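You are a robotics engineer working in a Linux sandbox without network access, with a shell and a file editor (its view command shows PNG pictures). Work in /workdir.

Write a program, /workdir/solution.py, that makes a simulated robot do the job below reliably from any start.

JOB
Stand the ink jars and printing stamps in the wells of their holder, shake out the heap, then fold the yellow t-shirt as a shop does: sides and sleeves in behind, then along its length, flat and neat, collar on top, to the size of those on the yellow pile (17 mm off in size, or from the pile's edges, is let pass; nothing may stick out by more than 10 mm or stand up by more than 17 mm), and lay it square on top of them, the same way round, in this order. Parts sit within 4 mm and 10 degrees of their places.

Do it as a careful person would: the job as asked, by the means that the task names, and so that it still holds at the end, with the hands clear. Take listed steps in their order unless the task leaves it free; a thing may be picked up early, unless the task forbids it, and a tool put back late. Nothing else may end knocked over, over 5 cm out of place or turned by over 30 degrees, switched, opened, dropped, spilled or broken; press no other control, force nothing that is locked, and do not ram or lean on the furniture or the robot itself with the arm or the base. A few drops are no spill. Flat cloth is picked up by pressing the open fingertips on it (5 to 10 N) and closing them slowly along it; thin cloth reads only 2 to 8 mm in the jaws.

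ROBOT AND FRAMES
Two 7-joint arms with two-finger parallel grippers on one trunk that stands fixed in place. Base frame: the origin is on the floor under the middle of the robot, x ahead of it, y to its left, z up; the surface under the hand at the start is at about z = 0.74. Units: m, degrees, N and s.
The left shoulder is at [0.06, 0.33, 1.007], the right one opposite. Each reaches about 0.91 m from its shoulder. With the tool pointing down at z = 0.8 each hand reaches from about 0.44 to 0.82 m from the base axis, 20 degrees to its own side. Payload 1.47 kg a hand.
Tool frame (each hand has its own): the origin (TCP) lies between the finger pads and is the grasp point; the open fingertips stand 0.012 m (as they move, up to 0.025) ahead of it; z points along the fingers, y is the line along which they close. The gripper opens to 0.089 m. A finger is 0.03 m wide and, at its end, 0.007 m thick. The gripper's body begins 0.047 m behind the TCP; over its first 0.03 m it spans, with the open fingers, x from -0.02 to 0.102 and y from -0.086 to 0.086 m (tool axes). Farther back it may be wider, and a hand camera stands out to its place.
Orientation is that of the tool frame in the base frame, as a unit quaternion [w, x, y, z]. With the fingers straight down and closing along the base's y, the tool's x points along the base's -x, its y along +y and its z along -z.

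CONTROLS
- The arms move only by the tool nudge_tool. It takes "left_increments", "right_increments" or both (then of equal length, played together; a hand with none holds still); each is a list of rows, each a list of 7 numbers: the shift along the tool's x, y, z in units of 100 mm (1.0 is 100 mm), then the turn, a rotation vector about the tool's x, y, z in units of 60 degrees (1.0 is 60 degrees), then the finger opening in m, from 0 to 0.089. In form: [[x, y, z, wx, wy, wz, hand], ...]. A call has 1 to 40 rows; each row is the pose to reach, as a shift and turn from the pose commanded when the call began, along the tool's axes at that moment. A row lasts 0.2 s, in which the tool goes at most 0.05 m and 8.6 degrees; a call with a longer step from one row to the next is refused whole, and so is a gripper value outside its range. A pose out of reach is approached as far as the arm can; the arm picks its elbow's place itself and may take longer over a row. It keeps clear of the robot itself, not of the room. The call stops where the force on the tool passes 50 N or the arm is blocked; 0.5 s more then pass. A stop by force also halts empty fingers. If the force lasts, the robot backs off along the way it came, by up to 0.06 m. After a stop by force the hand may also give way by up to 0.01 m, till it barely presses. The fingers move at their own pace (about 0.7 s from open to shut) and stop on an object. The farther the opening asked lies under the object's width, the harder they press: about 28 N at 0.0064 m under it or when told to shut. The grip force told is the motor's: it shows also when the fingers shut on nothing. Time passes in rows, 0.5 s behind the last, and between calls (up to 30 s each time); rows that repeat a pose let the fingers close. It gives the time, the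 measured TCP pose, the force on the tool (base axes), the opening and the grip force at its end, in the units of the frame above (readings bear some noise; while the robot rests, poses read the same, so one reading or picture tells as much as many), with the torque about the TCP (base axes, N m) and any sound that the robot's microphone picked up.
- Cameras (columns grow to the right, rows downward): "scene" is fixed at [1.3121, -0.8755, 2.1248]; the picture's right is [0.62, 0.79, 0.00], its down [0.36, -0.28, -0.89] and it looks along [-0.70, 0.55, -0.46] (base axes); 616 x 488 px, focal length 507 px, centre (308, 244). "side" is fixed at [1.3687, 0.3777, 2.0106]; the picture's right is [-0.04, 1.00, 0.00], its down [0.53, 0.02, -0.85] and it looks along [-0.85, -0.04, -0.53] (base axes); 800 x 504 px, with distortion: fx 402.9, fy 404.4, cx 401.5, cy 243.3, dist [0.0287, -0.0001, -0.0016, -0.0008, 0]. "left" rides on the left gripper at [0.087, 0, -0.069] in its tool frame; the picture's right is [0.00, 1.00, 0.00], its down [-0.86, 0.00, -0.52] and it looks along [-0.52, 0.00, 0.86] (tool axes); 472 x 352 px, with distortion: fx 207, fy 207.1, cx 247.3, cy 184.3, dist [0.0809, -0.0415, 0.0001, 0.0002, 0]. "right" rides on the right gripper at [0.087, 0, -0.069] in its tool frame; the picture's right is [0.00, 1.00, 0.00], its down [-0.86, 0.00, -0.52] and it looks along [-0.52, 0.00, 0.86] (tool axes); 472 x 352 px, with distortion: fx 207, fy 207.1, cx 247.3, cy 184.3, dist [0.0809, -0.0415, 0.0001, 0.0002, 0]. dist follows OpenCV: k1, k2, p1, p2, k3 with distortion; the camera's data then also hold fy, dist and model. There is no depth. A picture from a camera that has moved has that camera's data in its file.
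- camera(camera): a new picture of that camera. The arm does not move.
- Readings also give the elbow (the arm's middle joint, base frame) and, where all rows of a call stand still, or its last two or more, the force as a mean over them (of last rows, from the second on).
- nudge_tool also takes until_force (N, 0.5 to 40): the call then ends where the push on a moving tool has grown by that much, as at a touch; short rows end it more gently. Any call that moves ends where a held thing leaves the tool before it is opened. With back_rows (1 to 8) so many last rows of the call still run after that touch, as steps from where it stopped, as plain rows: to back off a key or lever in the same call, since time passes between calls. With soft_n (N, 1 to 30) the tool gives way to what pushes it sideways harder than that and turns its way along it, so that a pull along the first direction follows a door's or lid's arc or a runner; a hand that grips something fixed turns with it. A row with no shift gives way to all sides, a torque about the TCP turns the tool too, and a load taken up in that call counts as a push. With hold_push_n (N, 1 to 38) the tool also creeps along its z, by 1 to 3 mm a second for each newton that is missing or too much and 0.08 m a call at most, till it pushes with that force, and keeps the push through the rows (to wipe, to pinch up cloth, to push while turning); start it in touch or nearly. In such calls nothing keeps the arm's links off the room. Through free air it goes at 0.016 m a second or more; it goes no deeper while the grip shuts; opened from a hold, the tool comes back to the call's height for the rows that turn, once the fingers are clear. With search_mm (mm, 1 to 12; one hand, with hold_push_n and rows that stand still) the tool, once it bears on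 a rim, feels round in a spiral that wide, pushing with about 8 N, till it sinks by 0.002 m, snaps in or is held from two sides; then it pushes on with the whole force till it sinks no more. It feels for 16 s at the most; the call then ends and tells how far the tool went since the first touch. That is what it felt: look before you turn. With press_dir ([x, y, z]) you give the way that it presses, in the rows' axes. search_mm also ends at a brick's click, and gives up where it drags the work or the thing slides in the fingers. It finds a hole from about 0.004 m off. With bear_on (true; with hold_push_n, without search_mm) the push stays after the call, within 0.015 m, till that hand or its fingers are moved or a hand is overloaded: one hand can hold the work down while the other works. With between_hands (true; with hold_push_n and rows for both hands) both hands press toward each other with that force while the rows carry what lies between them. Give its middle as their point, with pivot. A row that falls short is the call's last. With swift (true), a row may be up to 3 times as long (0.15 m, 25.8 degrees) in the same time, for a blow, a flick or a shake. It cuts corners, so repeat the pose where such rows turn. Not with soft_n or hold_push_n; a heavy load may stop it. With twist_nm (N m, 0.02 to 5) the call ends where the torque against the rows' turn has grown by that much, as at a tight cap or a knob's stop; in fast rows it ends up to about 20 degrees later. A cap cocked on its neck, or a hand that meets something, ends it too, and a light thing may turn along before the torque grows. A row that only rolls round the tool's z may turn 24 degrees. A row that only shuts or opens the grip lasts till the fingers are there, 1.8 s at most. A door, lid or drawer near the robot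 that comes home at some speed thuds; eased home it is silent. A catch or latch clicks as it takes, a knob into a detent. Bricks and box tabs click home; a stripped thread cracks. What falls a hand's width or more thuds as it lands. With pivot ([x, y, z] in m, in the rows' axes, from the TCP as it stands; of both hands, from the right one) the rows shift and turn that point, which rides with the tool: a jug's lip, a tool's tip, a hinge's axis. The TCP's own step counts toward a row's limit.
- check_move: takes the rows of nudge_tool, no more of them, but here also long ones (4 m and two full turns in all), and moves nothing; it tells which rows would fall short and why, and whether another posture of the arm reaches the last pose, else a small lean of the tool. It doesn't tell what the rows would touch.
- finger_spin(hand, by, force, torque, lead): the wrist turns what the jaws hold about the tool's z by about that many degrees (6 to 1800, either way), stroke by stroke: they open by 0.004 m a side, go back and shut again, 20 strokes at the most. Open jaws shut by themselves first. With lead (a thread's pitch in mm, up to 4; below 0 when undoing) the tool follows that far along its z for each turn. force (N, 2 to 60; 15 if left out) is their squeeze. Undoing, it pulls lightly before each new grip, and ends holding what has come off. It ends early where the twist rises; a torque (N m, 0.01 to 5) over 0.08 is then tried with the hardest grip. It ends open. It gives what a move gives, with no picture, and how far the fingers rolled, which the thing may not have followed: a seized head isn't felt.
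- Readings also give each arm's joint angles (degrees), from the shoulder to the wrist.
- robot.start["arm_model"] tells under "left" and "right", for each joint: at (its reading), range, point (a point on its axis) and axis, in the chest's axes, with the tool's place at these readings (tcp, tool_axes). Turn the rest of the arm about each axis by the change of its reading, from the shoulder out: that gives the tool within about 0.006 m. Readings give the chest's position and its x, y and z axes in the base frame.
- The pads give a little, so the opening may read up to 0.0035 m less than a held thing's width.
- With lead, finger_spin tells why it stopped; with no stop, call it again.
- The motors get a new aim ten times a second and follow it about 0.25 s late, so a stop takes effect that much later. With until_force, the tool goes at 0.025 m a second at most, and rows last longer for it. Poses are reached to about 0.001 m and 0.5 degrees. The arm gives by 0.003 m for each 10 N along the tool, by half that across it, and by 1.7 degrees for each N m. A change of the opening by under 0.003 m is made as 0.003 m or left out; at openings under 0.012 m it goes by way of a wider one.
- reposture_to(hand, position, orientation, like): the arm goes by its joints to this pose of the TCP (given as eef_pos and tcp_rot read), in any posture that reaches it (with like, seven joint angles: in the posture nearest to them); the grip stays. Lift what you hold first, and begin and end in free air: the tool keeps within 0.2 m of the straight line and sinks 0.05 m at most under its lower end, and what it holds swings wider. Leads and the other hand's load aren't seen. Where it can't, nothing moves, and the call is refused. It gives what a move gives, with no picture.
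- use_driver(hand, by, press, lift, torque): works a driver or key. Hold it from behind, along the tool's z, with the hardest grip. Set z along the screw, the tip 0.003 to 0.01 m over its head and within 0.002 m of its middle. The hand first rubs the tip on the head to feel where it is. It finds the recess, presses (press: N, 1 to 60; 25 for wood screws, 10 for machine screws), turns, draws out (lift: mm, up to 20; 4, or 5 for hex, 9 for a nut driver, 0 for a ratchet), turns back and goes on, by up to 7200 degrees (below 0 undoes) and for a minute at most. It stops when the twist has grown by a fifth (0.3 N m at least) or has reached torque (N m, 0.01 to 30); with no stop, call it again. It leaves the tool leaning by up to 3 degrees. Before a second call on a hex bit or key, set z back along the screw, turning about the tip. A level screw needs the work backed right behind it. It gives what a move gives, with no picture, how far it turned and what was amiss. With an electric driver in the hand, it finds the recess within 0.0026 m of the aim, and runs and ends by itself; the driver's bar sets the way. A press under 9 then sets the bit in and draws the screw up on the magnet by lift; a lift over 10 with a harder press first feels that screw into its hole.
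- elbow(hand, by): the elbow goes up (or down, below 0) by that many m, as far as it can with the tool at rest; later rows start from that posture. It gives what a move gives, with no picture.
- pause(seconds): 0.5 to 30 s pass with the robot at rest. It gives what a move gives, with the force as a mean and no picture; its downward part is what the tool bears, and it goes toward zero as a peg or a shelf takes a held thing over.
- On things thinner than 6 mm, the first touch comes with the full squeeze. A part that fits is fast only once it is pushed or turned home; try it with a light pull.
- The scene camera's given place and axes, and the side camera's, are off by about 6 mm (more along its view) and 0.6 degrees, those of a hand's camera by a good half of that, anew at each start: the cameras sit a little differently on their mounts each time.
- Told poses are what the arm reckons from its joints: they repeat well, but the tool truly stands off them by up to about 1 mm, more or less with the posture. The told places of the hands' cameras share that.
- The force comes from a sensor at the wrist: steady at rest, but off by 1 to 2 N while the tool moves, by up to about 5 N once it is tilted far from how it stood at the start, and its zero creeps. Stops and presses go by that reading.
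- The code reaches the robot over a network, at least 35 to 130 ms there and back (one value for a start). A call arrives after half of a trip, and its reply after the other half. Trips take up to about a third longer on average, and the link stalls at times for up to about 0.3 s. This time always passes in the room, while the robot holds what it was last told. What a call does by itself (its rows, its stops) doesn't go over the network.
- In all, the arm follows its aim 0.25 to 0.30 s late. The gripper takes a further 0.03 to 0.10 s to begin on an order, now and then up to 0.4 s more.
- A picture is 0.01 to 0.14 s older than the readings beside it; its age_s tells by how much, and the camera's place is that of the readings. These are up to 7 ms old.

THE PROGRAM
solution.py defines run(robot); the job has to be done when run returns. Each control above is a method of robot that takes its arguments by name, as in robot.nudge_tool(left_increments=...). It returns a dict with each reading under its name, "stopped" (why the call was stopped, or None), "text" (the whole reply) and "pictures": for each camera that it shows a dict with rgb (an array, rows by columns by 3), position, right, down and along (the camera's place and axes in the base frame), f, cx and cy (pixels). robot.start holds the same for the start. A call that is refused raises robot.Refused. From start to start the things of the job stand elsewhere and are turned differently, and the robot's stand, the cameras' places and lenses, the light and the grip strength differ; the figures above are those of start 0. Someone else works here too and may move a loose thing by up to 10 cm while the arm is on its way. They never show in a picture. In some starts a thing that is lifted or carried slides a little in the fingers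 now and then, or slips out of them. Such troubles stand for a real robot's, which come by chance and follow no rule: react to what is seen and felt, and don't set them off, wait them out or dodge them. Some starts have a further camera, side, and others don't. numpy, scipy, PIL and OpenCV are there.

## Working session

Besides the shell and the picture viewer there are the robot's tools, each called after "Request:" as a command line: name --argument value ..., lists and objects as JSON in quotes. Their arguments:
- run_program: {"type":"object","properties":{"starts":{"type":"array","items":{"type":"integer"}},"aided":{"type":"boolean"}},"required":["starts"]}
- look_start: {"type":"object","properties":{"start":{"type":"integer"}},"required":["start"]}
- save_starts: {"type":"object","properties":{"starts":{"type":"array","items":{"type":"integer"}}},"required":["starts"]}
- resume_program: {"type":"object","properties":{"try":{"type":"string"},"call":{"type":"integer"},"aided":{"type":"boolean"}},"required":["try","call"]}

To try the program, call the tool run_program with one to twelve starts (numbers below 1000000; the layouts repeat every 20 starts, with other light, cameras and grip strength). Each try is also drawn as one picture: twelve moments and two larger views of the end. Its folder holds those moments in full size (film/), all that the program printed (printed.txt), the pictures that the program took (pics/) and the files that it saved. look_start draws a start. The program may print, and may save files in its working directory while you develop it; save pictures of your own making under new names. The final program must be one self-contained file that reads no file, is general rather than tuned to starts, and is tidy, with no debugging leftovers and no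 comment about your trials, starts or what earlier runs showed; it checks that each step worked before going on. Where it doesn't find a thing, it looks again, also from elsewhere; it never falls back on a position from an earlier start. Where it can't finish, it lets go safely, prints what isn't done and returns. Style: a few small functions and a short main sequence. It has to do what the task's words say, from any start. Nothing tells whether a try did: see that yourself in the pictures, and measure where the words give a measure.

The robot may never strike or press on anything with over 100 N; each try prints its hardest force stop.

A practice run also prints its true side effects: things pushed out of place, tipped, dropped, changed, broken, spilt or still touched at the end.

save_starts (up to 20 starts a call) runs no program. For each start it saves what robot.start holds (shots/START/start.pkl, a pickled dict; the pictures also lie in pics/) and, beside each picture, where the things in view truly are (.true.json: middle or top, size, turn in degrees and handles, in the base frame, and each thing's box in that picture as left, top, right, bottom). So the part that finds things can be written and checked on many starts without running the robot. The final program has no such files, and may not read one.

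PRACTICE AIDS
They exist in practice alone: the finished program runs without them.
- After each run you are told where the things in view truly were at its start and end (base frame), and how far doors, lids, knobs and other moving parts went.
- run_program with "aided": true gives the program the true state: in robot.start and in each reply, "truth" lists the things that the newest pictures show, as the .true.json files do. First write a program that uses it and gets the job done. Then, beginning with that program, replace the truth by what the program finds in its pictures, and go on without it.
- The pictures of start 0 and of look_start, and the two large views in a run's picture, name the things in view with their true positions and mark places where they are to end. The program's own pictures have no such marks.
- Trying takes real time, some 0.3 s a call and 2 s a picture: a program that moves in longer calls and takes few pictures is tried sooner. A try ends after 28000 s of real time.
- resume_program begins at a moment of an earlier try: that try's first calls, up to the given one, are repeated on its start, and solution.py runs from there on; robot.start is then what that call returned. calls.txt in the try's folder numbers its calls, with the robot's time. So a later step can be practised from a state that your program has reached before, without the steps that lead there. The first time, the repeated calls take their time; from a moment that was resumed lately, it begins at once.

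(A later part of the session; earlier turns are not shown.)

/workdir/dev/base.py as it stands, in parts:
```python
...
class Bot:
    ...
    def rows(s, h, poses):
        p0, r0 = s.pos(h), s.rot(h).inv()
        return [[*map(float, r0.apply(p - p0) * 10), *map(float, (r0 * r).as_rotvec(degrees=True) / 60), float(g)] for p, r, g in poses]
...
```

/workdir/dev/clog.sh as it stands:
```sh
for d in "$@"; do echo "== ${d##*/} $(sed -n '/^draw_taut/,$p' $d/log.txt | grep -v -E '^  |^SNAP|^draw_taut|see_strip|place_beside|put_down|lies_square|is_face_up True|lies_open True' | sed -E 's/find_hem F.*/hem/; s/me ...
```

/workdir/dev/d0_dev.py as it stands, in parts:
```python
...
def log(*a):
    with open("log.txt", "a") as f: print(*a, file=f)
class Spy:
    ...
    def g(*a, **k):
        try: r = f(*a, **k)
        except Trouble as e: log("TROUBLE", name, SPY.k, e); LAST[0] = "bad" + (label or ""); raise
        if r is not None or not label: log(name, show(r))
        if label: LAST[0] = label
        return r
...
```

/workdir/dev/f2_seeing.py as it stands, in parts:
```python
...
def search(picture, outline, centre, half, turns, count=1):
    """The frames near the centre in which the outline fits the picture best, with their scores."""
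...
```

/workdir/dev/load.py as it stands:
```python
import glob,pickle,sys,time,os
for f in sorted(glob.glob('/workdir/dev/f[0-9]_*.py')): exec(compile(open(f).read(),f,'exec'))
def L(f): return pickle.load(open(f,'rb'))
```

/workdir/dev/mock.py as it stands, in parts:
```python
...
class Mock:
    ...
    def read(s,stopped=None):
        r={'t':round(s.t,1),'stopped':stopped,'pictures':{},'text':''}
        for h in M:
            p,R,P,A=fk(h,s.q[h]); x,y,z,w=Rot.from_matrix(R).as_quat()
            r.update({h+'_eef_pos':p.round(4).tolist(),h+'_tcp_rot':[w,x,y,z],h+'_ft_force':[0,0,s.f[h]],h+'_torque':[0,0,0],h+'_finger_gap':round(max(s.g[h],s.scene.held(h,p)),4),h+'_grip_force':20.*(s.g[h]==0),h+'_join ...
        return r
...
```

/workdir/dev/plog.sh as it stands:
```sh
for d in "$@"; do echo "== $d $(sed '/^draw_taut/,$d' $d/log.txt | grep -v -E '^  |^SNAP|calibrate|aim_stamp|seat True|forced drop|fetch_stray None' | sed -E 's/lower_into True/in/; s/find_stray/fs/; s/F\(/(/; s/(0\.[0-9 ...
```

```bash
cd /workdir/dev; sh plog.sh ../runs/024_*; sh clog.sh ../runs/024_* | sed -E 's/\|Traceback.*//'; for d in ../runs/024_*; do echo ${d##*start} $(grep -E "SNAP.*(stereo|push)" $d/log.txt | awk '{print $3,$6}'); done
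```

```text
== ../runs/024_start117 in|lower_into False|seat False|in|
== ../runs/024_start119 in|
== ../runs/024_start204 in|
== ../runs/024_start205 T seat 20 the fingers met something beside the jar|in|
== ../runs/024_start206 T seat 20 the fingers met something beside the jar|in|lower_into False|seat False|in|
== ../runs/024_start207 T seat 20 the fingers met something beside the jar|in|
== ../runs/024_start208 in|
== ../runs/024_start209 in|lower_into False|seat False|in|
== ../runs/024_start210 in|lower_into False|seat False|in|
== ../runs/024_start211 in|
== ../runs/024_start212 in|
== ../runs/024_start214 in|lower_into False|seat False|in|
== 024_start117 so 0.421|hem|is_face_up False|so 0.421|hem|lay True|hem|ms [-0.004 -0.012 0.002]|p(0.532,-0.637,32.0)|p(0.432,-0.308,3.7)|measure_stack [0.100 0.101 0.121 0.109]|stack_shirt True|p(0.527,-0.638,25.6)| real 2194
== 024_start119 so 0.420|hem|lay True|hem|T fold_sides 150 a hand holds too little cloth|hem|lay True|hem|ms [-0.007 -0.018 -0. ]|ms [ 0.011 -0.006 0.010]|p(0.542,-0.655,-5.0)|p(0.479,-0.324,28.7)|measure_stack [0.103 0.096 0.120 0.119]|measure_stack [0.101 0.098 0.121 0.117]|stack_shirt True|p(0.538,-0.654,-5.4)| real 2373
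== 024_start204 so 0.421|hem|lay False|hem|is_face_up False|so 0.387|hem|is_face_up False|lay True|hem|is_face_up False|so 0.421|hem|is_face_up False|lay True|hem|ms [0.003 0.002 0.006]|p(0.596,-0.624,-27.2)|p(0.563,-0.337,41.5)|measure_stack [0.107 0.103 0.123 0.106 ]|measure_stack [0.099 0.106 0.127 0.105]|stack_shirt False|p(0.594,-0.623,-27.5)
== 024_start205 so 0.421|hem|is_face_up False|so 0.422|hem|lay True|hem|ms [ 0.01 -0.001 0.003]|p(0.570,-0.722,-9.7)|p(0.496,-0.340,34.0)|measure_stack [0.106 0.095 0.126 0.116]|measure_stack [0.103 0.096 0.127 0.116]|stack_shirt True|p(0.574,-0.717,-12.3)| real 2159
== 024_start206 so 0.420|hem|is_face_up False|so 0.422|hem|lay True|hem|ms [0.009 0.005 0.014]|ms [ 0.006 -0.003 0.010]|p(0.517,-0.737,0.0)|p(0.462,-0.323,18.4)|T fold_onto_pile 255 the left arm found no way: it found no way there; nothing m|stack_shirt False|p(0.514,-0.735,0.0)|so 0.382|hem|lay False|hem|lay True|hem|is_face_up False
== 024_start207 so 0.420|hem|lay True|hem|ms [-0.001 -0.004 0.004]|p(0.451,-0.679,-15.5)|p(0.468,-0.314,12.0)|measure_stack [0.091 0.103 0.123 0.112]|measure_stack [0.092 0.100 0.123 0.112]|stack_shirt True|p(0.448,-0.679,-17.2)| real 2057
== 024_start208 so 0.422|hem|lay True|hem|ms [-0.003 -0.009 0.005]|p(0.659,-0.695,21.1)|p(0.494,-0.331,29.3)|measure_stack [0.098 0.096 0.118 0.114]|stack_shirt True|p(0.664,-0.691,21.2)| real 1834
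== 024_start209 so 0.421|hem|lay True|hem|ms [-0.003 -0.011 0.000]|p(0.619,-0.656,-18.4)|p(0.564,-0.344,41.5)|T fold_onto_pile 219 the left arm found no way: it found no way there; nothing m|stack_shirt False|p(0.615,-0.653,-18.4)|so 0.394|find_hem None|so 0.276|hem|is_face_up False|lay True|hem|is_face_up False|so 0.259|hem|lay True|hem|is_face_up False
== 024_start210 so 0.421|hem|lay True|hem|ms [ 0.004 -0.011 -0.003]|p(0.643,-0.698,-12.3)|p(0.557,-0.341,41.5)|measure_stack [0.111 0.101 0.120 0.115]|measure_stack [0.105 0.101 0.121 0.115]|stack_shirt False|p(0.639,-0.694,-12.3)
== 024_start211 so 0.423|hem|is_face_up False|so 0.422|hem|lay True|hem|ms [ 0.005 -0.010 -0.001]|p(0.595,-0.763,2.3)|p(0.475,-0.326,29.4)|measure_stack [0.119 0.114 0.124 0.111]|measure_stack [0.119 0.108 0.131 0.104]|stack_shirt False|p(0.587,-0.759,0.0)
== 024_start212 so 0.422|hem|lay True|hem|ms [ 0.001 -0.006 -0.001]|p(0.571,-0.749,3.7)|p(0.481,-0.322,21.8)|measure_stack [0.099 0.099 0.120 0.113]|stack_shirt True|p(0.570,-0.748,6.3)| real 1878
== 024_start214 so 0.422|hem|lay True|hem|ms [-0.002 -0.004 -0.001]|p(0.475,-0.649,4.9)|p(0.436,-0.304,7.3)|T fold_onto_pile 233 the left arm found no way: it found no way there; nothing m|stack_shirt False|p(0.472,-0.645,1.2)|so 0.352|hem|lay False|hem|is_face_up False|so 0.399|hem|is_face_up False|lay True|hem|is_face_up False
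117 push 0.773 push 0.773 stereo 0.812 push 0.812
119 push 0.768 push 0.768 stereo 0.816 stereo 0.815 push 0.816
204 push 0.773 push 0.773 stereo 0.817 stereo 0.815 push 0.795 push 0.795
205 push 0.768 push 0.768 stereo 0.812 stereo 0.811 push 0.811
206 push 0.767 push 0.767 push 0.767 push 0.767
207 push 0.766 push 0.766 stereo 0.813 stereo 0.812 push 0.812
208 push 0.769 push 0.769 stereo 0.813 push 0.812
209 push 0.767 push 0.767 push 0.767 push 0.767
210 push 0.77 push 0.77 stereo 0.818 stereo 0.816 push 0.795 push 0.795
211 push 0.768 push 0.768 stereo 0.814 stereo 0.811 push 0.789 push 0.789
212 push 0.767 push 0.767 stereo 0.813 push 0.813
214 push 0.768 push 0.768 push 0.768 push 0.768
```

```bash
cd /workdir/runs; for s in 206 209 214; do grep -B3 "TROUBLE fold_onto" 024_start$s/log.txt | cut -c1-200; done; for s in 117 207 208 212; do grep -A3 "^see_strip" 024_start$s/log.txt | tail -4 | cut -c1-200; done; cd ../dev; NOH=1 H=0.16 python3 sheet.py /tmp/s.png 300 1500 $(for s in 204 210 211 205 119 117 207 208 212; do ls ../runs/024_start$s/*stereo* ; done)
```

```text
SNAP 33 push call 254 0.767 t 437.6 real 1777
see_strip (patch,F(0.2731,-0.0295,-6.9))
  [255 3s t=440.0 ] R[0.4484,-0.1194,0.8934] g0.0887 F[-0.6,1.0,0.6] T[-0.16,-0.1,-0.02] q[18,-3,8,134,10,44,116]
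TROUBLE fold_onto_pile 255 the left arm found no way: it found no way there; nothing moved
SNAP 29 push call 218 0.767 t 363.4 real 1220
see_strip (patch,F(0.2657,-0.0203,-7.1))
  [219 4s t=366.6 ] R[0.4537,-0.1121,0.8941] g0.0885 F[0.0,0.6,0.2] T[-0.11,0.0,-0.01] q[18,-1,8,132,10,45,117]
TROUBLE fold_onto_pile 219 the left arm found no way: it found no way there; nothing moved
SNAP 28 push call 232 0.768 t 381.9 real 1371
see_strip (patch,F(0.2555,-0.0262,-6.0))
  [233 3s t=384.3 ] R[0.4487,-0.1155,0.8938] g0.0887 F[0.2,-0.1,0.3] T[0.02,0.04,0.0] q[19,-2,7,134,10,45,116]
TROUBLE fold_onto_pile 233 the left arm found no way: it found no way there; nothing moved
see_strip (patch,F(0.2672,-0.0287,-6.3))
  [223 4s t=392.3 ] R[0.4437,-0.1173,0.8941] g0.0888 F[0.2,-0.3,-0.1] T[0.08,0.04,-0.02] q[20,-3,6,135,10,44,116]
  [224 3s t=394.9 ] L[0.4597,0.0238,0.9021] g0.0645 F[0.1,-0.1,-0.6] T[-0.01,0.01,0.0] q[7,9,29,120,4,48,-63]
  [225 2s t=396.8 ] L[0.4582,0.021,0.8015] g0.0584 F[0.0,0.2,-0.3] T[-0.04,0.01,0.0] q[7,21,30,124,-6,33,-58] R[0.4433,-0.1192,0.8028] g0.058 F[-0.3,-0.2,-0.8] T[0.08,-0.03,-0.01] q[20,8,7,139,12,29,1
see_strip (patch,F(0.2653,-0.0271,-7.5))
  [213 4s t=375.2 ] R[0.4551,-0.1212,0.894] g0.0883 F[-0.5,-0.4,0.7] T[0.05,-0.06,-0.02] q[18,-2,7,133,10,45,116]
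  [214 3s t=377.8 ] L[0.4742,0.019,0.901] g0.0648 F[-0.3,0.4,0.1] T[-0.06,-0.03,0.01] q[2,13,34,116,0,49,-62]
  [215 2s t=379.0 ] L[0.4739,0.0176,0.8031] g0.058 F[0.3,0.2,-0.3] T[-0.05,0.07,-0.01] q[6,24,30,121,-8,35,-58] R[0.4557,-0.1216,0.803] g0.058 F[-0.6,-0.4,0.2] T[0.05,-0.07,0.0] q[18,10,8,137,11,29,11
see_strip (patch,F(0.2674,-0.0271,-5.4))
  [178 3s t=319.8 ] R[0.4497,-0.113,0.8934] g0.0887 F[0.7,0.0,0.0] T[0.0,0.11,0.02] q[18,-2,9,133,10,45,115]
  [179 2s t=321.6 ] L[0.4632,0.0272,0.9015] g0.0651 F[0.2,-1.0,-0.3] T[0.14,0.04,-0.03] q[7,9,29,120,3,49,-63]
  [180 2s t=323.4 ] L[0.4627,0.028,0.803] g0.0573 F[0.1,-0.5,-0.4] T[0.05,0.04,-0.01] q[6,21,29,125,-5,33,-58] R[0.4498,-0.1136,0.8027] g0.0583 F[0.4,-0.1,0.4] T[0.01,0.05,0.01] q[18,10,9,137,11,30,11
see_strip (patch,F(0.2607,-0.0183,-8.3))
  [181 3s t=329.8 ] R[0.4492,-0.1148,0.8937] g0.0883 F[0.1,0.3,0.2] T[-0.04,0.02,0.0] q[20,-2,6,134,10,45,118]
  [182 3s t=332.4 ] L[0.4696,0.025,0.9011] g0.0648 F[0.3,0.5,-0.4] T[-0.1,0.07,-0.01] q[1,11,34,118,1,49,-64]
  [183 2s t=334.3 ] L[0.4695,0.023,0.804] g0.0576 F[0.2,0.4,-0.7] T[-0.09,0.04,0.0] q[5,22,30,122,-7,35,-60] R[0.4483,-0.1157,0.8025] g0.0576 F[0.0,0.3,0.0] T[-0.04,0.02,0.0] q[20,9,7,138,12,28,115]
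```

View /tmp/s.png

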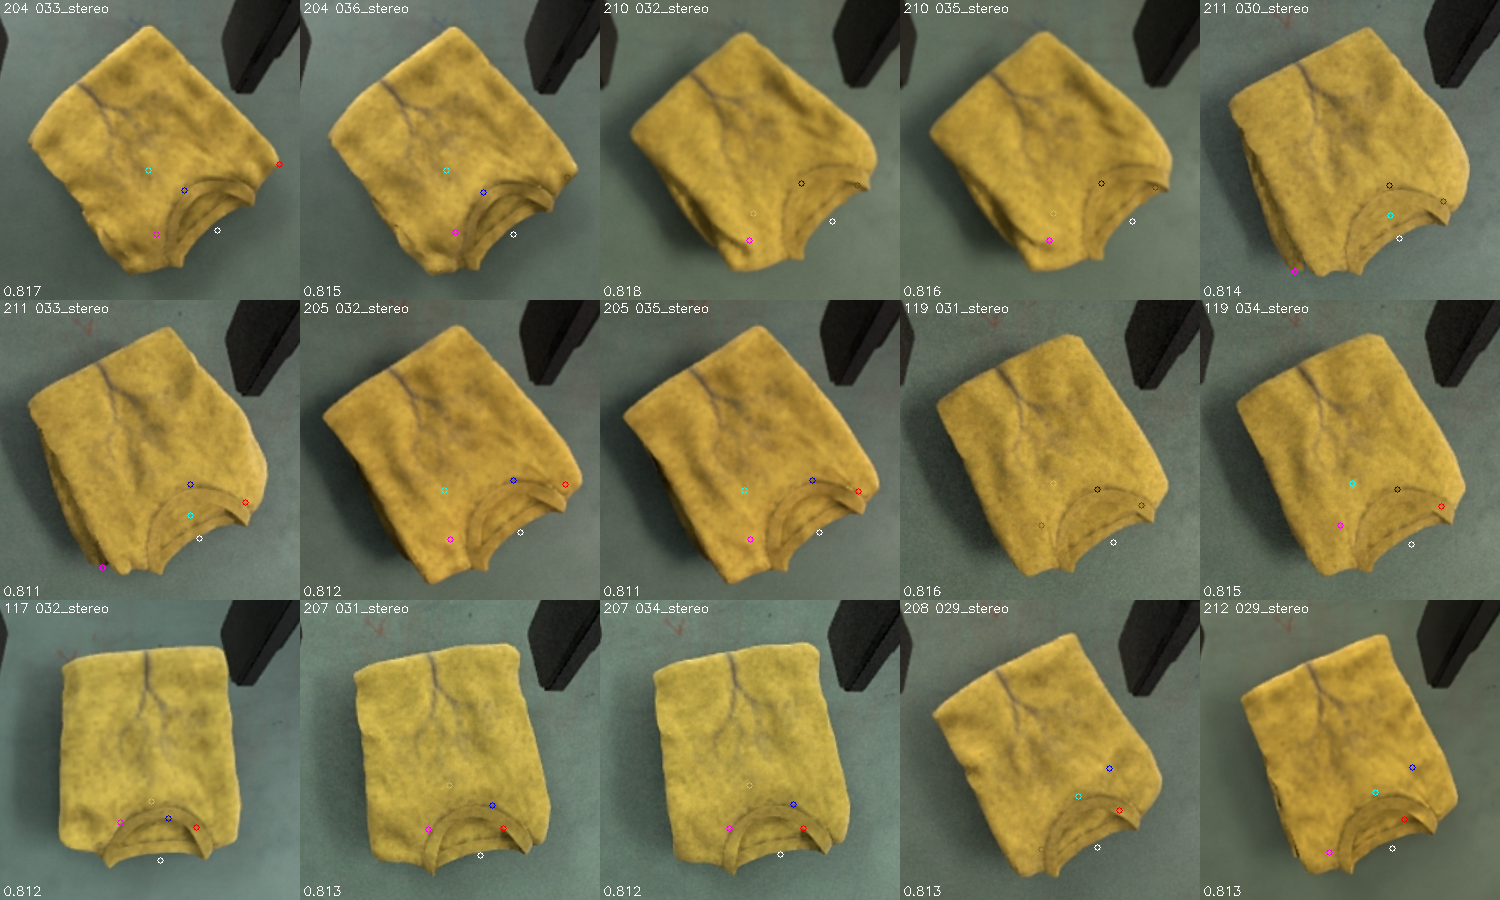

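```bash
cd /workdir/runs; grep -c "lower_into False" 01[5-9]_*/log.txt 02[0-2]_*/log.txt | grep -v ":0"; for s in 117 206 209 210 214; do echo == $s; grep -m1 -B21 -A2 "lower_into False" 024_start$s/log.txt | cut -c1-175 | sed -E 's/ T\[.*//; s/stopped in row (.) .*\] L/STOP\1] L/; s/ [0-9]+s t=[0-9.]+//' | tac | sed '/g0.0[46][6-9]/q' | tac | paste - - ; done
```

```text
015_start10/log.txt:1
015_start17/log.txt:2
015_start2/log.txt:1
015_start9/log.txt:1
016_start5/log.txt:1
017_start0/log.txt:1
017_start9/log.txt:1
022_start1/log.txt:1
022_start10/log.txt:2
022_start7/log.txt:1
== 117
SNAP 12 rawpart call 61 0.851 t 101.0 real 158	aim_stamp ([0.5609 0.2466],1.1693)
  [62 ] L[0.5609,0.2474,0.818] g0.0235 F[0.0,-0.2,-0.4]	  [63 ] L[0.5608,0.246,0.8179] g0.0235 F[-0.2,0.1,-0.3]
  [64 ] L[0.5612,0.2472,0.8114] g0.0235 F[-0.2,-0.3,-0.3]	  [65 STOP1] L[0.5616,0.2469,0.8112] g0.0235 F[-0.2,-0.3,-0.2]
  [66 ] L[0.5613,0.247,0.8179] g0.0235 F[-0.2,0.0,-0.6]	  [67 ] L[0.5624,0.2468,0.8111] g0.0235 F[-0.4,-0.2,-0.4]
  [68 STOP1] L[0.5624,0.247,0.8105] g0.0235 F[-0.1,-0.3,-0.1]	  [69 ] L[0.561,0.2468,0.8184] g0.0235 F[-0.2,-0.1,-0.7]
  [70 ] L[0.5605,0.2478,0.8112] g0.0235 F[0.3,-0.5,0.4]	  [71 STOP1] L[0.5614,0.2483,0.811] g0.0235 F[-0.7,-0.2,1.7]
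  [72 ] L[0.5601,0.246,0.8175] g0.0235 F[0.1,0.0,-0.9]	  [73 ] L[0.5614,0.2458,0.811] g0.0235 F[-0.3,-0.1,-0.5]
  [74 STOP1] L[0.5615,0.2458,0.8101] g0.0235 F[0.1,-0.1,-0.3]	  [75 ] L[0.5624,0.2469,0.818] g0.0235 F[-0.3,-0.3,-0.4]
  [76 ] L[0.5631,0.2481,0.8114] g0.0235 F[-0.1,-0.5,-0.5]	  [77 STOP1] L[0.5632,0.2475,0.8098] g0.0235 F[-0.4,-1.8,0.4]
  [78 ] L[0.5585,0.2483,0.818] g0.0235 F[-0.2,-0.4,-0.2]	  [79 ] L[0.5602,0.2472,0.8112] g0.0235 F[-0.2,-0.1,-0.4]
  [80 STOP1] L[0.5596,0.2474,0.8086] g0.0235 F[-0.2,-0.4,-0.6]	lower_into False
  [81 ] L[0.571,0.1338,0.835] g0.0235 F[-0.2,-0.3,-0.4]	  [82 ] L[0.5723,0.1338,0.7947] g0.0235 F[0.3,0.7,1.6]
== 206
SNAP 11 rawpart call 51 0.851 t 84.0 real 121	aim_stamp ([0.5083 0.2465],0.0585)
  [52 ] L[0.5082,0.2459,0.818] g0.0235 F[0.2,0.1,-0.5]	  [53 ] L[0.5082,0.2459,0.818] g0.0235 F[0.2,0.1,-0.6]
  [54 ] L[0.508,0.247,0.8113] g0.0235 F[0.0,0.1,-0.4]	  [55 STOP1] L[0.5081,0.2469,0.8103] g0.0235 F[-0.3,0.0,-0.3]
  [56 ] L[0.5098,0.2468,0.8185] g0.0235 F[0.0,0.1,-0.3]	  [57 ] L[0.5099,0.2465,0.8108] g0.0235 F[-0.2,-0.2,-0.3]
  [58 STOP1] L[0.5099,0.2464,0.8105] g0.0235 F[-0.1,-0.1,-0.6]	  [59 ] L[0.5075,0.2475,0.8182] g0.0235 F[0.0,0.1,-0.8]
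  [60 ] L[0.5085,0.2481,0.8111] g0.0235 F[0.1,0.0,-0.4]	  [61 STOP1] L[0.5088,0.2473,0.8101] g0.0235 F[0.0,-0.2,-0.2]
  [62 ] L[0.5077,0.2451,0.8178] g0.0235 F[0.1,0.0,-0.4]	  [63 ] L[0.5081,0.2453,0.8115] g0.0235 F[-0.1,-0.1,-0.4]
  [64 STOP1] L[0.5095,0.2456,0.8108] g0.0235 F[0.0,-0.1,-0.3]	  [65 ] L[0.5096,0.2481,0.8174] g0.0235 F[-0.1,0.0,-0.5]
  [66 ] L[0.5105,0.2473,0.8113] g0.0235 F[-0.1,0.0,-0.3]	  [67 STOP1] L[0.5102,0.247,0.8102] g0.0235 F[0.1,-0.2,-0.5]
  [68 ] L[0.5065,0.2469,0.8176] g0.0235 F[-0.1,-0.1,-0.2]	  [69 ] L[0.5065,0.2476,0.8115] g0.0235 F[0.1,0.0,-0.4]
  [70 STOP1] L[0.5058,0.2473,0.808] g0.0235 F[-0.1,0.1,-0.4]	lower_into False
  [71 ] L[0.5167,0.1341,0.8359] g0.0235 F[0.3,-0.2,-0.4]	  [72 ] L[0.5164,0.1338,0.7946] g0.0235 F[0.1,0.1,1.5]
== 209
  [37 ] L[0.5146,0.1351,0.7938] g0.0471 F[-0.2,0.1,0.1]	  [38 ] L[0.5146,0.1344,0.7955] g0.0237 F[-0.3,0.0,-0.1]
  [39 ] L[0.5065,0.2459,0.8355] g0.0237 F[-0.1,-0.1,-0.1]	SNAP 9 rawpart call 40 0.851 t 65.5 real 107
aim_stamp ([0.506  0.2477],0.1116)	  [41 ] L[0.5064,0.2473,0.8177] g0.0237 F[-0.4,-0.1,-0.2]
  [42 ] L[0.5061,0.2479,0.8184] g0.0237 F[0.1,0.1,-0.1]	  [43 ] L[0.5068,0.2478,0.8127] g0.0237 F[-1.2,0.4,2.9]
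  [44 ] L[0.5042,0.2479,0.8158] g0.0237 F[-0.4,-0.1,-0.3]	  [45 ] L[0.5056,0.2469,0.8113] g0.0237 F[-0.5,0.0,-0.5]
  [46 STOP1] L[0.5059,0.2476,0.8097] g0.0237 F[0.0,0.3,-0.2]	  [47 ] L[0.5028,0.2494,0.8182] g0.0237 F[-0.2,0.0,-0.8]
  [48 ] L[0.5044,0.2486,0.812] g0.0237 F[-0.1,-0.3,0.3]	  [49 STOP1] L[0.5037,0.2488,0.8074] g0.0237 F[-2.3,0.4,0.1]
  [50 ] L[0.5042,0.2462,0.8185] g0.0237 F[-0.2,-0.1,-0.5]	  [51 ] L[0.5034,0.2468,0.811] g0.0237 F[0.1,0.3,-0.4]
  [52 STOP1] L[0.504,0.2473,0.8082] g0.0231 F[0.7,-0.1,-0.1]	  [53 ] L[0.5053,0.2486,0.8187] g0.0231 F[-0.4,-0.1,-0.2]
  [54 ] L[0.506,0.2489,0.8131] g0.0231 F[-2.9,-0.7,5.3]	  [55 ] L[0.5046,0.2489,0.8162] g0.0231 F[-0.1,0.2,-0.5]
  [56 ] L[0.5048,0.2487,0.8127] g0.0231 F[-2.4,-0.1,4.3]	lower_into False
  [57 ] L[0.5153,0.1354,0.8341] g0.0231 F[-0.3,0.4,-0.2]	  [58 STOP1] L[0.5145,0.134,0.7954] g0.0231 F[-0.2,0.2,0.4]
== 210
SNAP 12 rawpart call 58 0.851 t 97.0 real 140	aim_stamp ([0.5614 0.2462],0.3955)
  [59 ] L[0.562,0.2459,0.8178] g0.0237 F[0.0,0.0,-0.2]	  [60 ] L[0.5612,0.2467,0.8177] g0.0237 F[0.3,0.2,-0.1]
  [61 ] L[0.5615,0.2459,0.8116] g0.0237 F[0.2,0.0,-0.1]	  [62 STOP1] L[0.5614,0.246,0.8107] g0.0237 F[-0.8,0.2,0.3]
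  [63 ] L[0.5628,0.2459,0.8182] g0.0237 F[0.0,-0.2,-0.2]	  [64 ] L[0.5623,0.2459,0.8115] g0.0237 F[0.4,0.0,0.5]
  [65 STOP1] L[0.5621,0.2457,0.811] g0.0237 F[0.2,0.3,0.0]	  [66 ] L[0.5617,0.2478,0.8182] g0.0237 F[0.2,0.1,-0.4]
  [67 ] L[0.562,0.2479,0.8115] g0.0237 F[0.6,-0.3,0.7]	  [68 STOP1] L[0.5616,0.2473,0.811] g0.0237 F[0.2,-0.4,0.9]
  [69 ] L[0.5612,0.2455,0.8183] g0.0237 F[-0.2,0.3,-0.1]	  [70 ] L[0.5618,0.2452,0.8109] g0.0237 F[-0.3,-0.1,0.0]
  [71 STOP1] L[0.5617,0.2454,0.8106] g0.0237 F[0.1,-0.3,-0.2]	  [72 ] L[0.5628,0.2464,0.8183] g0.0237 F[-0.1,-0.3,-0.1]
  [73 ] L[0.5638,0.2471,0.8113] g0.0237 F[0.7,-0.5,1.2]	  [74 STOP1] L[0.563,0.2468,0.8107] g0.0237 F[-0.1,-0.7,0.7]
  [75 ] L[0.5648,0.2478,0.8179] g0.0237 F[0.1,0.2,-0.3]	  [76 ] L[0.5646,0.2469,0.8113] g0.0237 F[0.4,-0.2,-0.2]
  [77 STOP1] L[0.564,0.2469,0.8103] g0.0237 F[-0.3,0.2,0.9]	lower_into False
  [78 ] L[0.5714,0.1346,0.8352] g0.0237 F[0.3,0.2,-0.3]	  [79 ] L[0.5711,0.1352,0.7941] g0.0237 F[0.4,0.0,1.4]
== 214
  [74 ] L[0.3166,0.1276,0.8073] g0.0448 F[0.1,0.0,-0.3]	  [75 ] L[0.3254,0.2449,0.8535] g0.0448 F[0.1,0.3,-0.6]
  [76 ] L[0.3256,0.2453,0.8359] g0.0448 F[0.6,-0.1,-0.3]	  [77 ] L[0.3252,0.2442,0.8358] g0.0448 F[0.6,0.1,-0.3]
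  [78 ] L[0.3262,0.2443,0.829] g0.0448 F[0.4,0.1,0.0]	  [79 STOP1] L[0.326,0.2448,0.8275] g0.0448 F[-0.3,0.5,0.2]
  [80 ] L[0.3271,0.2449,0.8362] g0.0448 F[0.7,-0.2,-0.2]	  [81 ] L[0.3266,0.2448,0.8289] g0.0448 F[0.6,0.5,-0.1]
  [82 STOP1] L[0.3271,0.2446,0.8283] g0.0448 F[-0.1,0.3,1.4]	  [83 ] L[0.3269,0.2457,0.8356] g0.0448 F[0.4,0.4,-0.1]
  [84 ] L[0.3261,0.2457,0.829] g0.0448 F[0.7,0.1,-0.2]	  [85 STOP1] L[0.3262,0.2455,0.8275] g0.0448 F[0.0,0.3,0.7]
  [86 ] L[0.3269,0.2432,0.8361] g0.0448 F[0.4,-0.1,-0.4]	  [87 ] L[0.3266,0.2433,0.8289] g0.0448 F[0.2,0.1,-0.3]
  [88 STOP1] L[0.3271,0.2431,0.828] g0.0448 F[0.8,-0.2,0.3]	  [89 ] L[0.3288,0.2462,0.8357] g0.0448 F[0.3,0.1,-0.2]
  [90 ] L[0.3285,0.2453,0.8289] g0.0448 F[0.1,-0.2,-0.1]	  [91 STOP1] L[0.329,0.245,0.8281] g0.0448 F[0.2,-0.1,1.1]
  [92 ] L[0.3245,0.2458,0.8353] g0.0448 F[0.4,0.2,-0.4]	  [93 ] L[0.325,0.2454,0.8296] g0.0448 F[0.3,0.5,-0.3]
  [94 STOP1] L[0.3259,0.2445,0.827] g0.0448 F[-0.4,0.6,0.5]	lower_into False
  [95 ] L[0.3155,0.1279,0.8536] g0.0448 F[0.6,0.2,-0.4]	  [96 ] L[0.316,0.1284,0.8053] g0.0448 F[0.0,0.0,-0.1]
```

```bash
cd /workdir; for r in 018_start0 020_start0 021_start0 022_start0; do f=runs/$r/solution.py; [ -f $f ] || f=$(ls runs/${r%_*}_*/solution.py | head -1); echo "#### $f"; grep -E "^(GRIP_HEIGHT|RIM) " $f; sed -n '/^def lower_into/,/^def seat/p' $f | head -18; done; for r in 018 019 020 021 022 023 024; do echo $r $(cat runs/${r}_*/log.txt | grep -c "lower_into True") $(cat runs/${r}_*/log.txt | grep -c "lower_into False"); done
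```

```text
#### runs/018_start0/solution.py
GRIP_HEIGHT = {"jar": 0.783, "stamp": 0.771}
RIM = {"jar": 0.023, "stamp": 0.017}
def lower_into(arms, kind, place, yaw):
    """Feels for the way past the rim, going where the rim pushes, and lowers the held part to the floor of the well."""
    rim, floor = GRIP_HEIGHT[kind] + RIM[kind], GRIP_HEIGHT[kind] + 0.006
    for attempt in range(6):
        arms.move(dict(left=dict(tip=at(place, rim + 0.005), yaw=yaw), rows=2), {}, step=0.02)
        rest = arms.force("left")
        arms.move(dict(left=dict(tip=at(place, rim - 0.002)), rows=3))
        push = arms.force("left") - rest
        if push[2] < 2.5:
            arms.move(dict(left=dict(tip=at(place, floor - 0.002))), until_force=5)
            if arms.pose("left")["tip"][2] < floor + 0.0035:
                return True
        place = place + (0.001 * unit(push[:2]) if np.linalg.norm(push[:2]) > 0.7 else 0.0006 * (attempt + 2) * ray(137 * attempt))
    return False


def seat(arms, kind, part, well, others):
#### runs/020_start0/solution.py
GRIP_HEIGHT = {"jar": 0.783, "stamp": 0.771}
RIM = {"jar": 0.023, "stamp": 0.017}
def lower_into(arms, kind, place, yaw):
    """Feels for the way past the rim, going where the rim pushes, and lowers the held part to the floor of the well."""
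    rim, floor = GRIP_HEIGHT[kind] + RIM[kind], GRIP_HEIGHT[kind] + 0.006
    for attempt in range(6):
        arms.move(dict(left=dict(tip=at(place, rim + 0.005), yaw=yaw), rows=2), {}, step=0.02)
        rest = arms.force("left")
        arms.move(dict(left=dict(tip=at(place, rim - 0.002)), rows=3))
        push = arms.force("left") - rest
        if push[2] < 2.5:
            arms.move(dict(left=dict(tip=at(place, floor - 0.002))), until_force=5)
            if arms.pose("left")["tip"][2] < floor + 0.0035:
                return True
        place = place + (0.001 * unit(push[:2]) if np.linalg.norm(push[:2]) > 0.7 else 0.0006 * (attempt + 2) * ray(137 * attempt))
    return False


def seat(arms, kind, part, well, others):
#### runs/021_start0/solution.py
GRIP_HEIGHT = {"jar": 0.783, "stamp": 0.771}
RIM = {"jar": 0.023, "stamp": 0.017}
def lower_into(arms, kind, place, yaw):
    """Feels for the way past the rim, going where the rim pushes, and lowers the held part to the floor of the well."""
    rim, floor = GRIP_HEIGHT[kind] + RIM[kind], GRIP_HEIGHT[kind] + 0.006
    for attempt in range(6):
        arms.move(dict(left=dict(tip=at(place, rim + 0.005), yaw=yaw), rows=2), {}, step=0.02)
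        rest = arms.force("left")
        arms.move(dict(left=dict(tip=at(place, rim - 0.002)), rows=3))
        push = arms.force("left") - rest
        if push[2] < 2.5:
            arms.move(dict(left=dict(tip=at(place, floor - 0.002))), until_force=5)
            if arms.pose("left")["tip"][2] < floor + 0.0035:
                return True
        place = place + (0.001 * unit(push[:2]) if np.linalg.norm(push[:2]) > 0.7 else 0.0006 * (attempt + 2) * ray(137 * attempt))
    return False


def seat(arms, kind, part, well, others):
#### runs/022_start0/solution.py
GRIP_HEIGHT = {"jar": 0.783, "stamp": 0.771}
RIM = {"jar": 0.023, "stamp": 0.017}
def lower_into(arms, kind, place, yaw):
    """Feels for the way past the rim, going where the rim pushes, and lowers the held part to the floor of the well."""
    rim, floor = GRIP_HEIGHT[kind] + RIM[kind], GRIP_HEIGHT[kind] + 0.006
    for attempt in range(6):
        arms.move(dict(left=dict(tip=at(place, rim + 0.005), yaw=yaw), rows=2), {}, step=0.02)
        rest = arms.force("left")
        arms.move(dict(left=dict(tip=at(place, rim - 0.002)), rows=3))
        push = arms.force("left") - rest
        if push[2] < 2.5:
            arms.move(dict(left=dict(tip=at(place, floor - 0.002))), until_force=5)
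            if arms.pose("left")["tip"][2] < floor + 0.0035:
                return True
        place = place + (0.001 * unit(push[:2]) if np.linalg.norm(push[:2]) > 0.7 else 0.0006 * (attempt + 2) * ray(137 * attempt))
    return False


def seat(arms, kind, part, well, others):
018 0 0
019 0 0
020 0 0
021 27 0
022 59 4
023 55 3
024 60 5
```

```bash
cd /workdir/runs; python3 - <<'EOF'
import glob,re,numpy as np,collections
C=collections.Counter(); rows=[]
for f in sorted(glob.glob('02[1-4]_*/log.txt')):
    Ls=open(f).read().split('\n')
    for i,l in enumerate(Ls):
        if l.startswith('lower_into'):
            seq=[]; j=i-1
            while True:
                m=re.search(r'L\[([-\d.,]+)\] g([\d.]+) F\[([-\d.,]+)\] T\[([-\d.,]+)\]',Ls[j])
                if not m: break
                p=np.array(m[1].split(','),float); g=float(m[2]); F=np.array(m[3].split(','),float)
                if p[2]>(0.845 if g>0.03 else 0.828) or p[1]<0.2: break
                seq.append((p,g,F,'stopped' in Ls[j],np.array(m[4].split(','),float))); j-=1
            seq=seq[::-1]
            if not seq: continue
            jar=seq[0][1]>0.03; hov=0.8328 if jar else 0.8143
            probes=[s for k,s in enumerate(seq) if k and s[0][2]<hov and seq[k-1][0][2]>=hov]
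            C[('jar' if jar else 'stamp',l.split()[1],len(probes))]+=1
            if l.endswith('True') and len(probes)>1:
                rows.append((f[:13],'jar' if jar else 'stamp',[(np.round(1000*(s[0][:2]-probes[0][0][:2]),1).tolist(),s[2].tolist()) for s in probes]))
for k in sorted(C): print(k,C[k])
for r in rows[::2][:22]: print(str(r).replace(', ',',')[:260])
EOF
```

```text
('jar', 'False', 6) 3
('jar', 'True', 1) 85
('jar', 'True', 2) 3
('jar', 'True', 3) 20
('jar', 'True', 4) 5
('jar', 'True', 5) 1
('jar', 'True', 6) 10
('stamp', 'False', 6) 9
('stamp', 'True', 1) 68
('stamp', 'True', 2) 5
('stamp', 'True', 3) 1
('stamp', 'True', 4) 2
('stamp', 'True', 6) 1
('021_start10/l','jar',[([0.0,0.0],[0.0,-0.1,-0.8]),([0.3,-0.9],[0.1,0.0,-1.0]),([-0.8,1.8],[0.1,0.0,-0.9])])
('021_start2/lo','jar',[([0.0,0.0],[0.3,0.2,-0.9]),([0.7,0.5],[0.1,0.2,-0.7]),([-0.4,0.9],[0.2,0.2,-0.8])])
('021_start3/lo','stamp',[([0.0,0.0],[-0.6,-0.4,1.0]),([-0.9,0.8],[0.4,-0.8,0.7])])
('022_start10/l','jar',[([0.0,0.0],[0.2,0.6,-0.8]),([0.6,0.0],[0.3,0.2,-0.9]),([-0.3,0.9],[0.2,0.2,-1.1])])
('022_start11/l','jar',[([0.0,0.0],[-0.2,-0.1,-0.7]),([0.3,0.3],[0.0,-0.2,-0.9]),([-0.4,1.5],[-0.1,0.0,-0.8]),([-0.7,-0.9],[0.1,-0.1,-0.6]),([1.8,1.5],[-0.6,-0.2,-0.5]),([-2.2,1.6],[-0.1,-0.1,-0.8])])
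('022_start2/lo','jar',[([0.0,0.0],[-0.1,0.3,-0.2]),([-10.2,55.3],[-0.1,0.3,-0.8]),([-9.3,55.4],[-1.3,-0.1,-0.3]),([-10.3,54.7],[-0.2,0.5,-1.2])])
('022_start3/lo','jar',[([0.0,0.0],[-0.5,0.4,-0.6]),([-0.9,0.6],[0.0,0.0,-0.7])])
('022_start4/lo','jar',[([0.0,0.0],[0.2,-0.2,-0.7]),([1.1,-0.1],[0.0,-0.1,-0.6]),([-0.7,0.8],[0.4,-0.3,-0.8])])
('022_start6/lo','stamp',[([0.0,0.0],[-0.6,-0.2,2.3]),([-1.2,0.7],[0.3,-0.1,0.3]),([-1.3,1.8],[0.7,-0.1,3.5]),([-2.2,-0.2],[0.1,-0.1,0.4])])
('022_start7/lo','jar',[([0.0,0.0],[0.0,0.0,-1.2]),([-0.2,0.7],[-0.2,0.2,-1.1])])
('022_start9/lo','jar',[([0.0,0.0],[-0.8,0.0,-0.8]),([1.2,-0.3],[-0.4,-0.1,-0.9]),([-0.6,1.2],[-0.5,0.3,-1.2])])
('023_start102/','jar',[([0.0,0.0],[-0.3,0.1,-0.8]),([2.8,-0.8],[-1.8,0.6,4.9]),([0.2,1.1],[-1.4,-0.1,-0.3])])
('023_start103/','jar',[([0.0,0.0],[0.1,0.2,-0.8]),([0.3,-0.5],[-1.1,0.1,0.2]),([-0.5,0.3],[0.1,0.1,-0.8]),([0.1,-1.5],[-0.4,0.5,-0.1]),([-0.8,-1.6],[0.1,0.0,-0.7]),([-4.1,-1.7],[0.9,0.0,-0.2])])
('023_start112/','jar',[([0.0,0.0],[0.0,-0.5,-1.3]),([0.8,-0.2],[0.0,-0.2,-1.3]),([0.0,1.6],[0.0,-0.6,-1.1]),([-0.7,-0.4],[-0.2,-0.3,-1.1]),([2.1,1.4],[0.0,-0.4,-1.0]),([-1.9,0.8],[-0.4,-0.3,-1.2])])
('023_start114/','jar',[([0.0,0.0],[-0.1,0.0,-0.8]),([1.5,-0.4],[0.0,0.0,-0.8]),([-0.4,0.0],[-0.3,0.0,-1.0])])
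('023_start115/','jar',[([0.0,0.0],[-0.2,0.6,-1.4]),([2.4,-0.2],[0.1,0.1,-1.2]),([1.1,0.5],[-0.2,0.4,-1.0])])
('023_start118/','stamp',[([0.0,0.0],[-1.1,-0.8,2.5]),([-1.5,-0.3],[-0.2,0.5,-0.2])])
('023_start119/','jar',[([0.0,0.0],[0.0,0.0,-1.1]),([1.3,1.1],[-0.6,0.0,0.0]),([-0.4,2.7],[0.0,0.1,-1.0])])
('024_start117/','stamp',[([0.0,0.0],[-1.5,0.9,1.8]),([-0.5,-0.3],[0.4,-0.2,-0.1])])
('024_start205/','jar',[([0.0,0.0],[-0.2,0.5,-1.0]),([0.2,0.7],[-0.4,0.4,-1.1]),([-1.2,1.6],[-0.3,0.4,-1.1])])
('024_start206/','jar',[([0.0,0.0],[-0.1,-0.4,-1.3]),([1.2,-0.3],[-0.1,-0.2,-1.2]),([0.5,2.1],[-0.1,-0.1,-1.1])])
('024_start207/','jar',[([0.0,0.0],[-0.3,0.4,-1.1]),([1.6,0.0],[-0.1,0.2,-0.8]),([-0.1,0.6],[-0.1,0.6,-0.7]),([-0.1,-1.1],[0.3,0.3,-1.0]),([1.9,0.1],[-0.2,0.3,-0.7]),([-1.1,0.2],[0.0,0.7,-0.9])])
```

```bash
cd /workdir/runs; cat > ../dev/t12.py <<'EOF'
import glob,re,numpy as np,collections,sys
D=collections.defaultdict(list)
W=0.44+np.array([-0.1157,-0.0543,0.0072,0.0662,0.12])
for f in sorted(glob.glob(sys.argv[1]+'_*/log.txt')):
    Ls=open(f).read().split('\n')
    for i,l in enumerate(Ls):
        if l.startswith('lower_into'):
            seq=[]; j=i-1
            while True:
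                m=re.search(r'L\[([-\d.,]+)\] g([\d.]+) F\[([-\d.,]+)\] T\[([-\d.,]+)\]',Ls[j])
                if not m: break
                p=np.array(m[1].split(','),float); g=float(m[2])
                if p[2]>(0.845 if g>0.03 else 0.828) or p[1]<0.2: break
                seq.append((p,g)); j-=1
            seq=seq[::-1]
            if not seq: continue
            jar=seq[0][1]>0.03; hov=0.8328 if jar else 0.8143
            probes=[s for k,s in enumerate(seq) if k and s[0][2]<hov and seq[k-1][0][2]>=hov]
            w=np.abs(W-probes[0][0][0]).argmin()
            for k,s in enumerate(probes):
                ok=l.endswith('True') and k==len(probes)-1
                D[(w,'first' if k==0 else 'later',ok)].append(1000*(s[0][:2]-[W[w],0.246]))
for k in sorted(D): a=np.array(D[k]); print(k,len(a),np.median(a,0).round(1),a.std(0).round(1))
EOF
python3 ../dev/t12.py "02[1-4]"
```

```text
(np.int64(0), 'first', False) 17 [ 0.1 -0.7] [ 1.5 10. ]
(np.int64(0), 'first', True) 25 [-0.8  0.3] [1.4 5.3]
(np.int64(0), 'later', False) 41 [ 0.9 -0.5] [ 1.1 12.4]
(np.int64(0), 'later', True) 16 [-0.7  0.3] [ 1. 14.]
(np.int64(1), 'first', False) 9 [ 1.2 -0.4] [1.7 3.1]
(np.int64(1), 'first', True) 33 [ 0.  -0.5] [0.8 0.7]
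(np.int64(1), 'later', False) 12 [ 1.8 -0.2] [1.3 1.1]
(np.int64(1), 'later', True) 8 [0.5 0.6] [1.9 3.2]
(np.int64(2), 'first', False) 15 [ 1.7 -0.1] [1.3 2.5]
(np.int64(2), 'first', True) 27 [ 0.3 -0.1] [1.2 2.4]
(np.int64(2), 'later', False) 35 [ 2.  -0.2] [ 2.7 15.1]
(np.int64(2), 'later', True) 14 [0.4 0.4] [ 2.7 16.5]
(np.int64(3), 'first', False) 8 [0.5 0.9] [1.1 0.9]
(np.int64(3), 'first', True) 32 [0.2 0.3] [ 1.7 13.4]
(np.int64(3), 'later', False) 19 [1.2 0.7] [1.7 1.3]
(np.int64(3), 'later', True) 5 [-0.5  0. ] [0.6 0.4]
(np.int64(4), 'first', False) 11 [ 0.5 -0.1] [2.8 3.9]
(np.int64(4), 'first', True) 36 [0.1 0.2] [ 2.1 14.2]
(np.int64(4), 'later', False) 35 [0.5 0.6] [3.6 2.4]
(np.int64(4), 'later', True) 5 [-5.   3.3] [71.  20.3]
```

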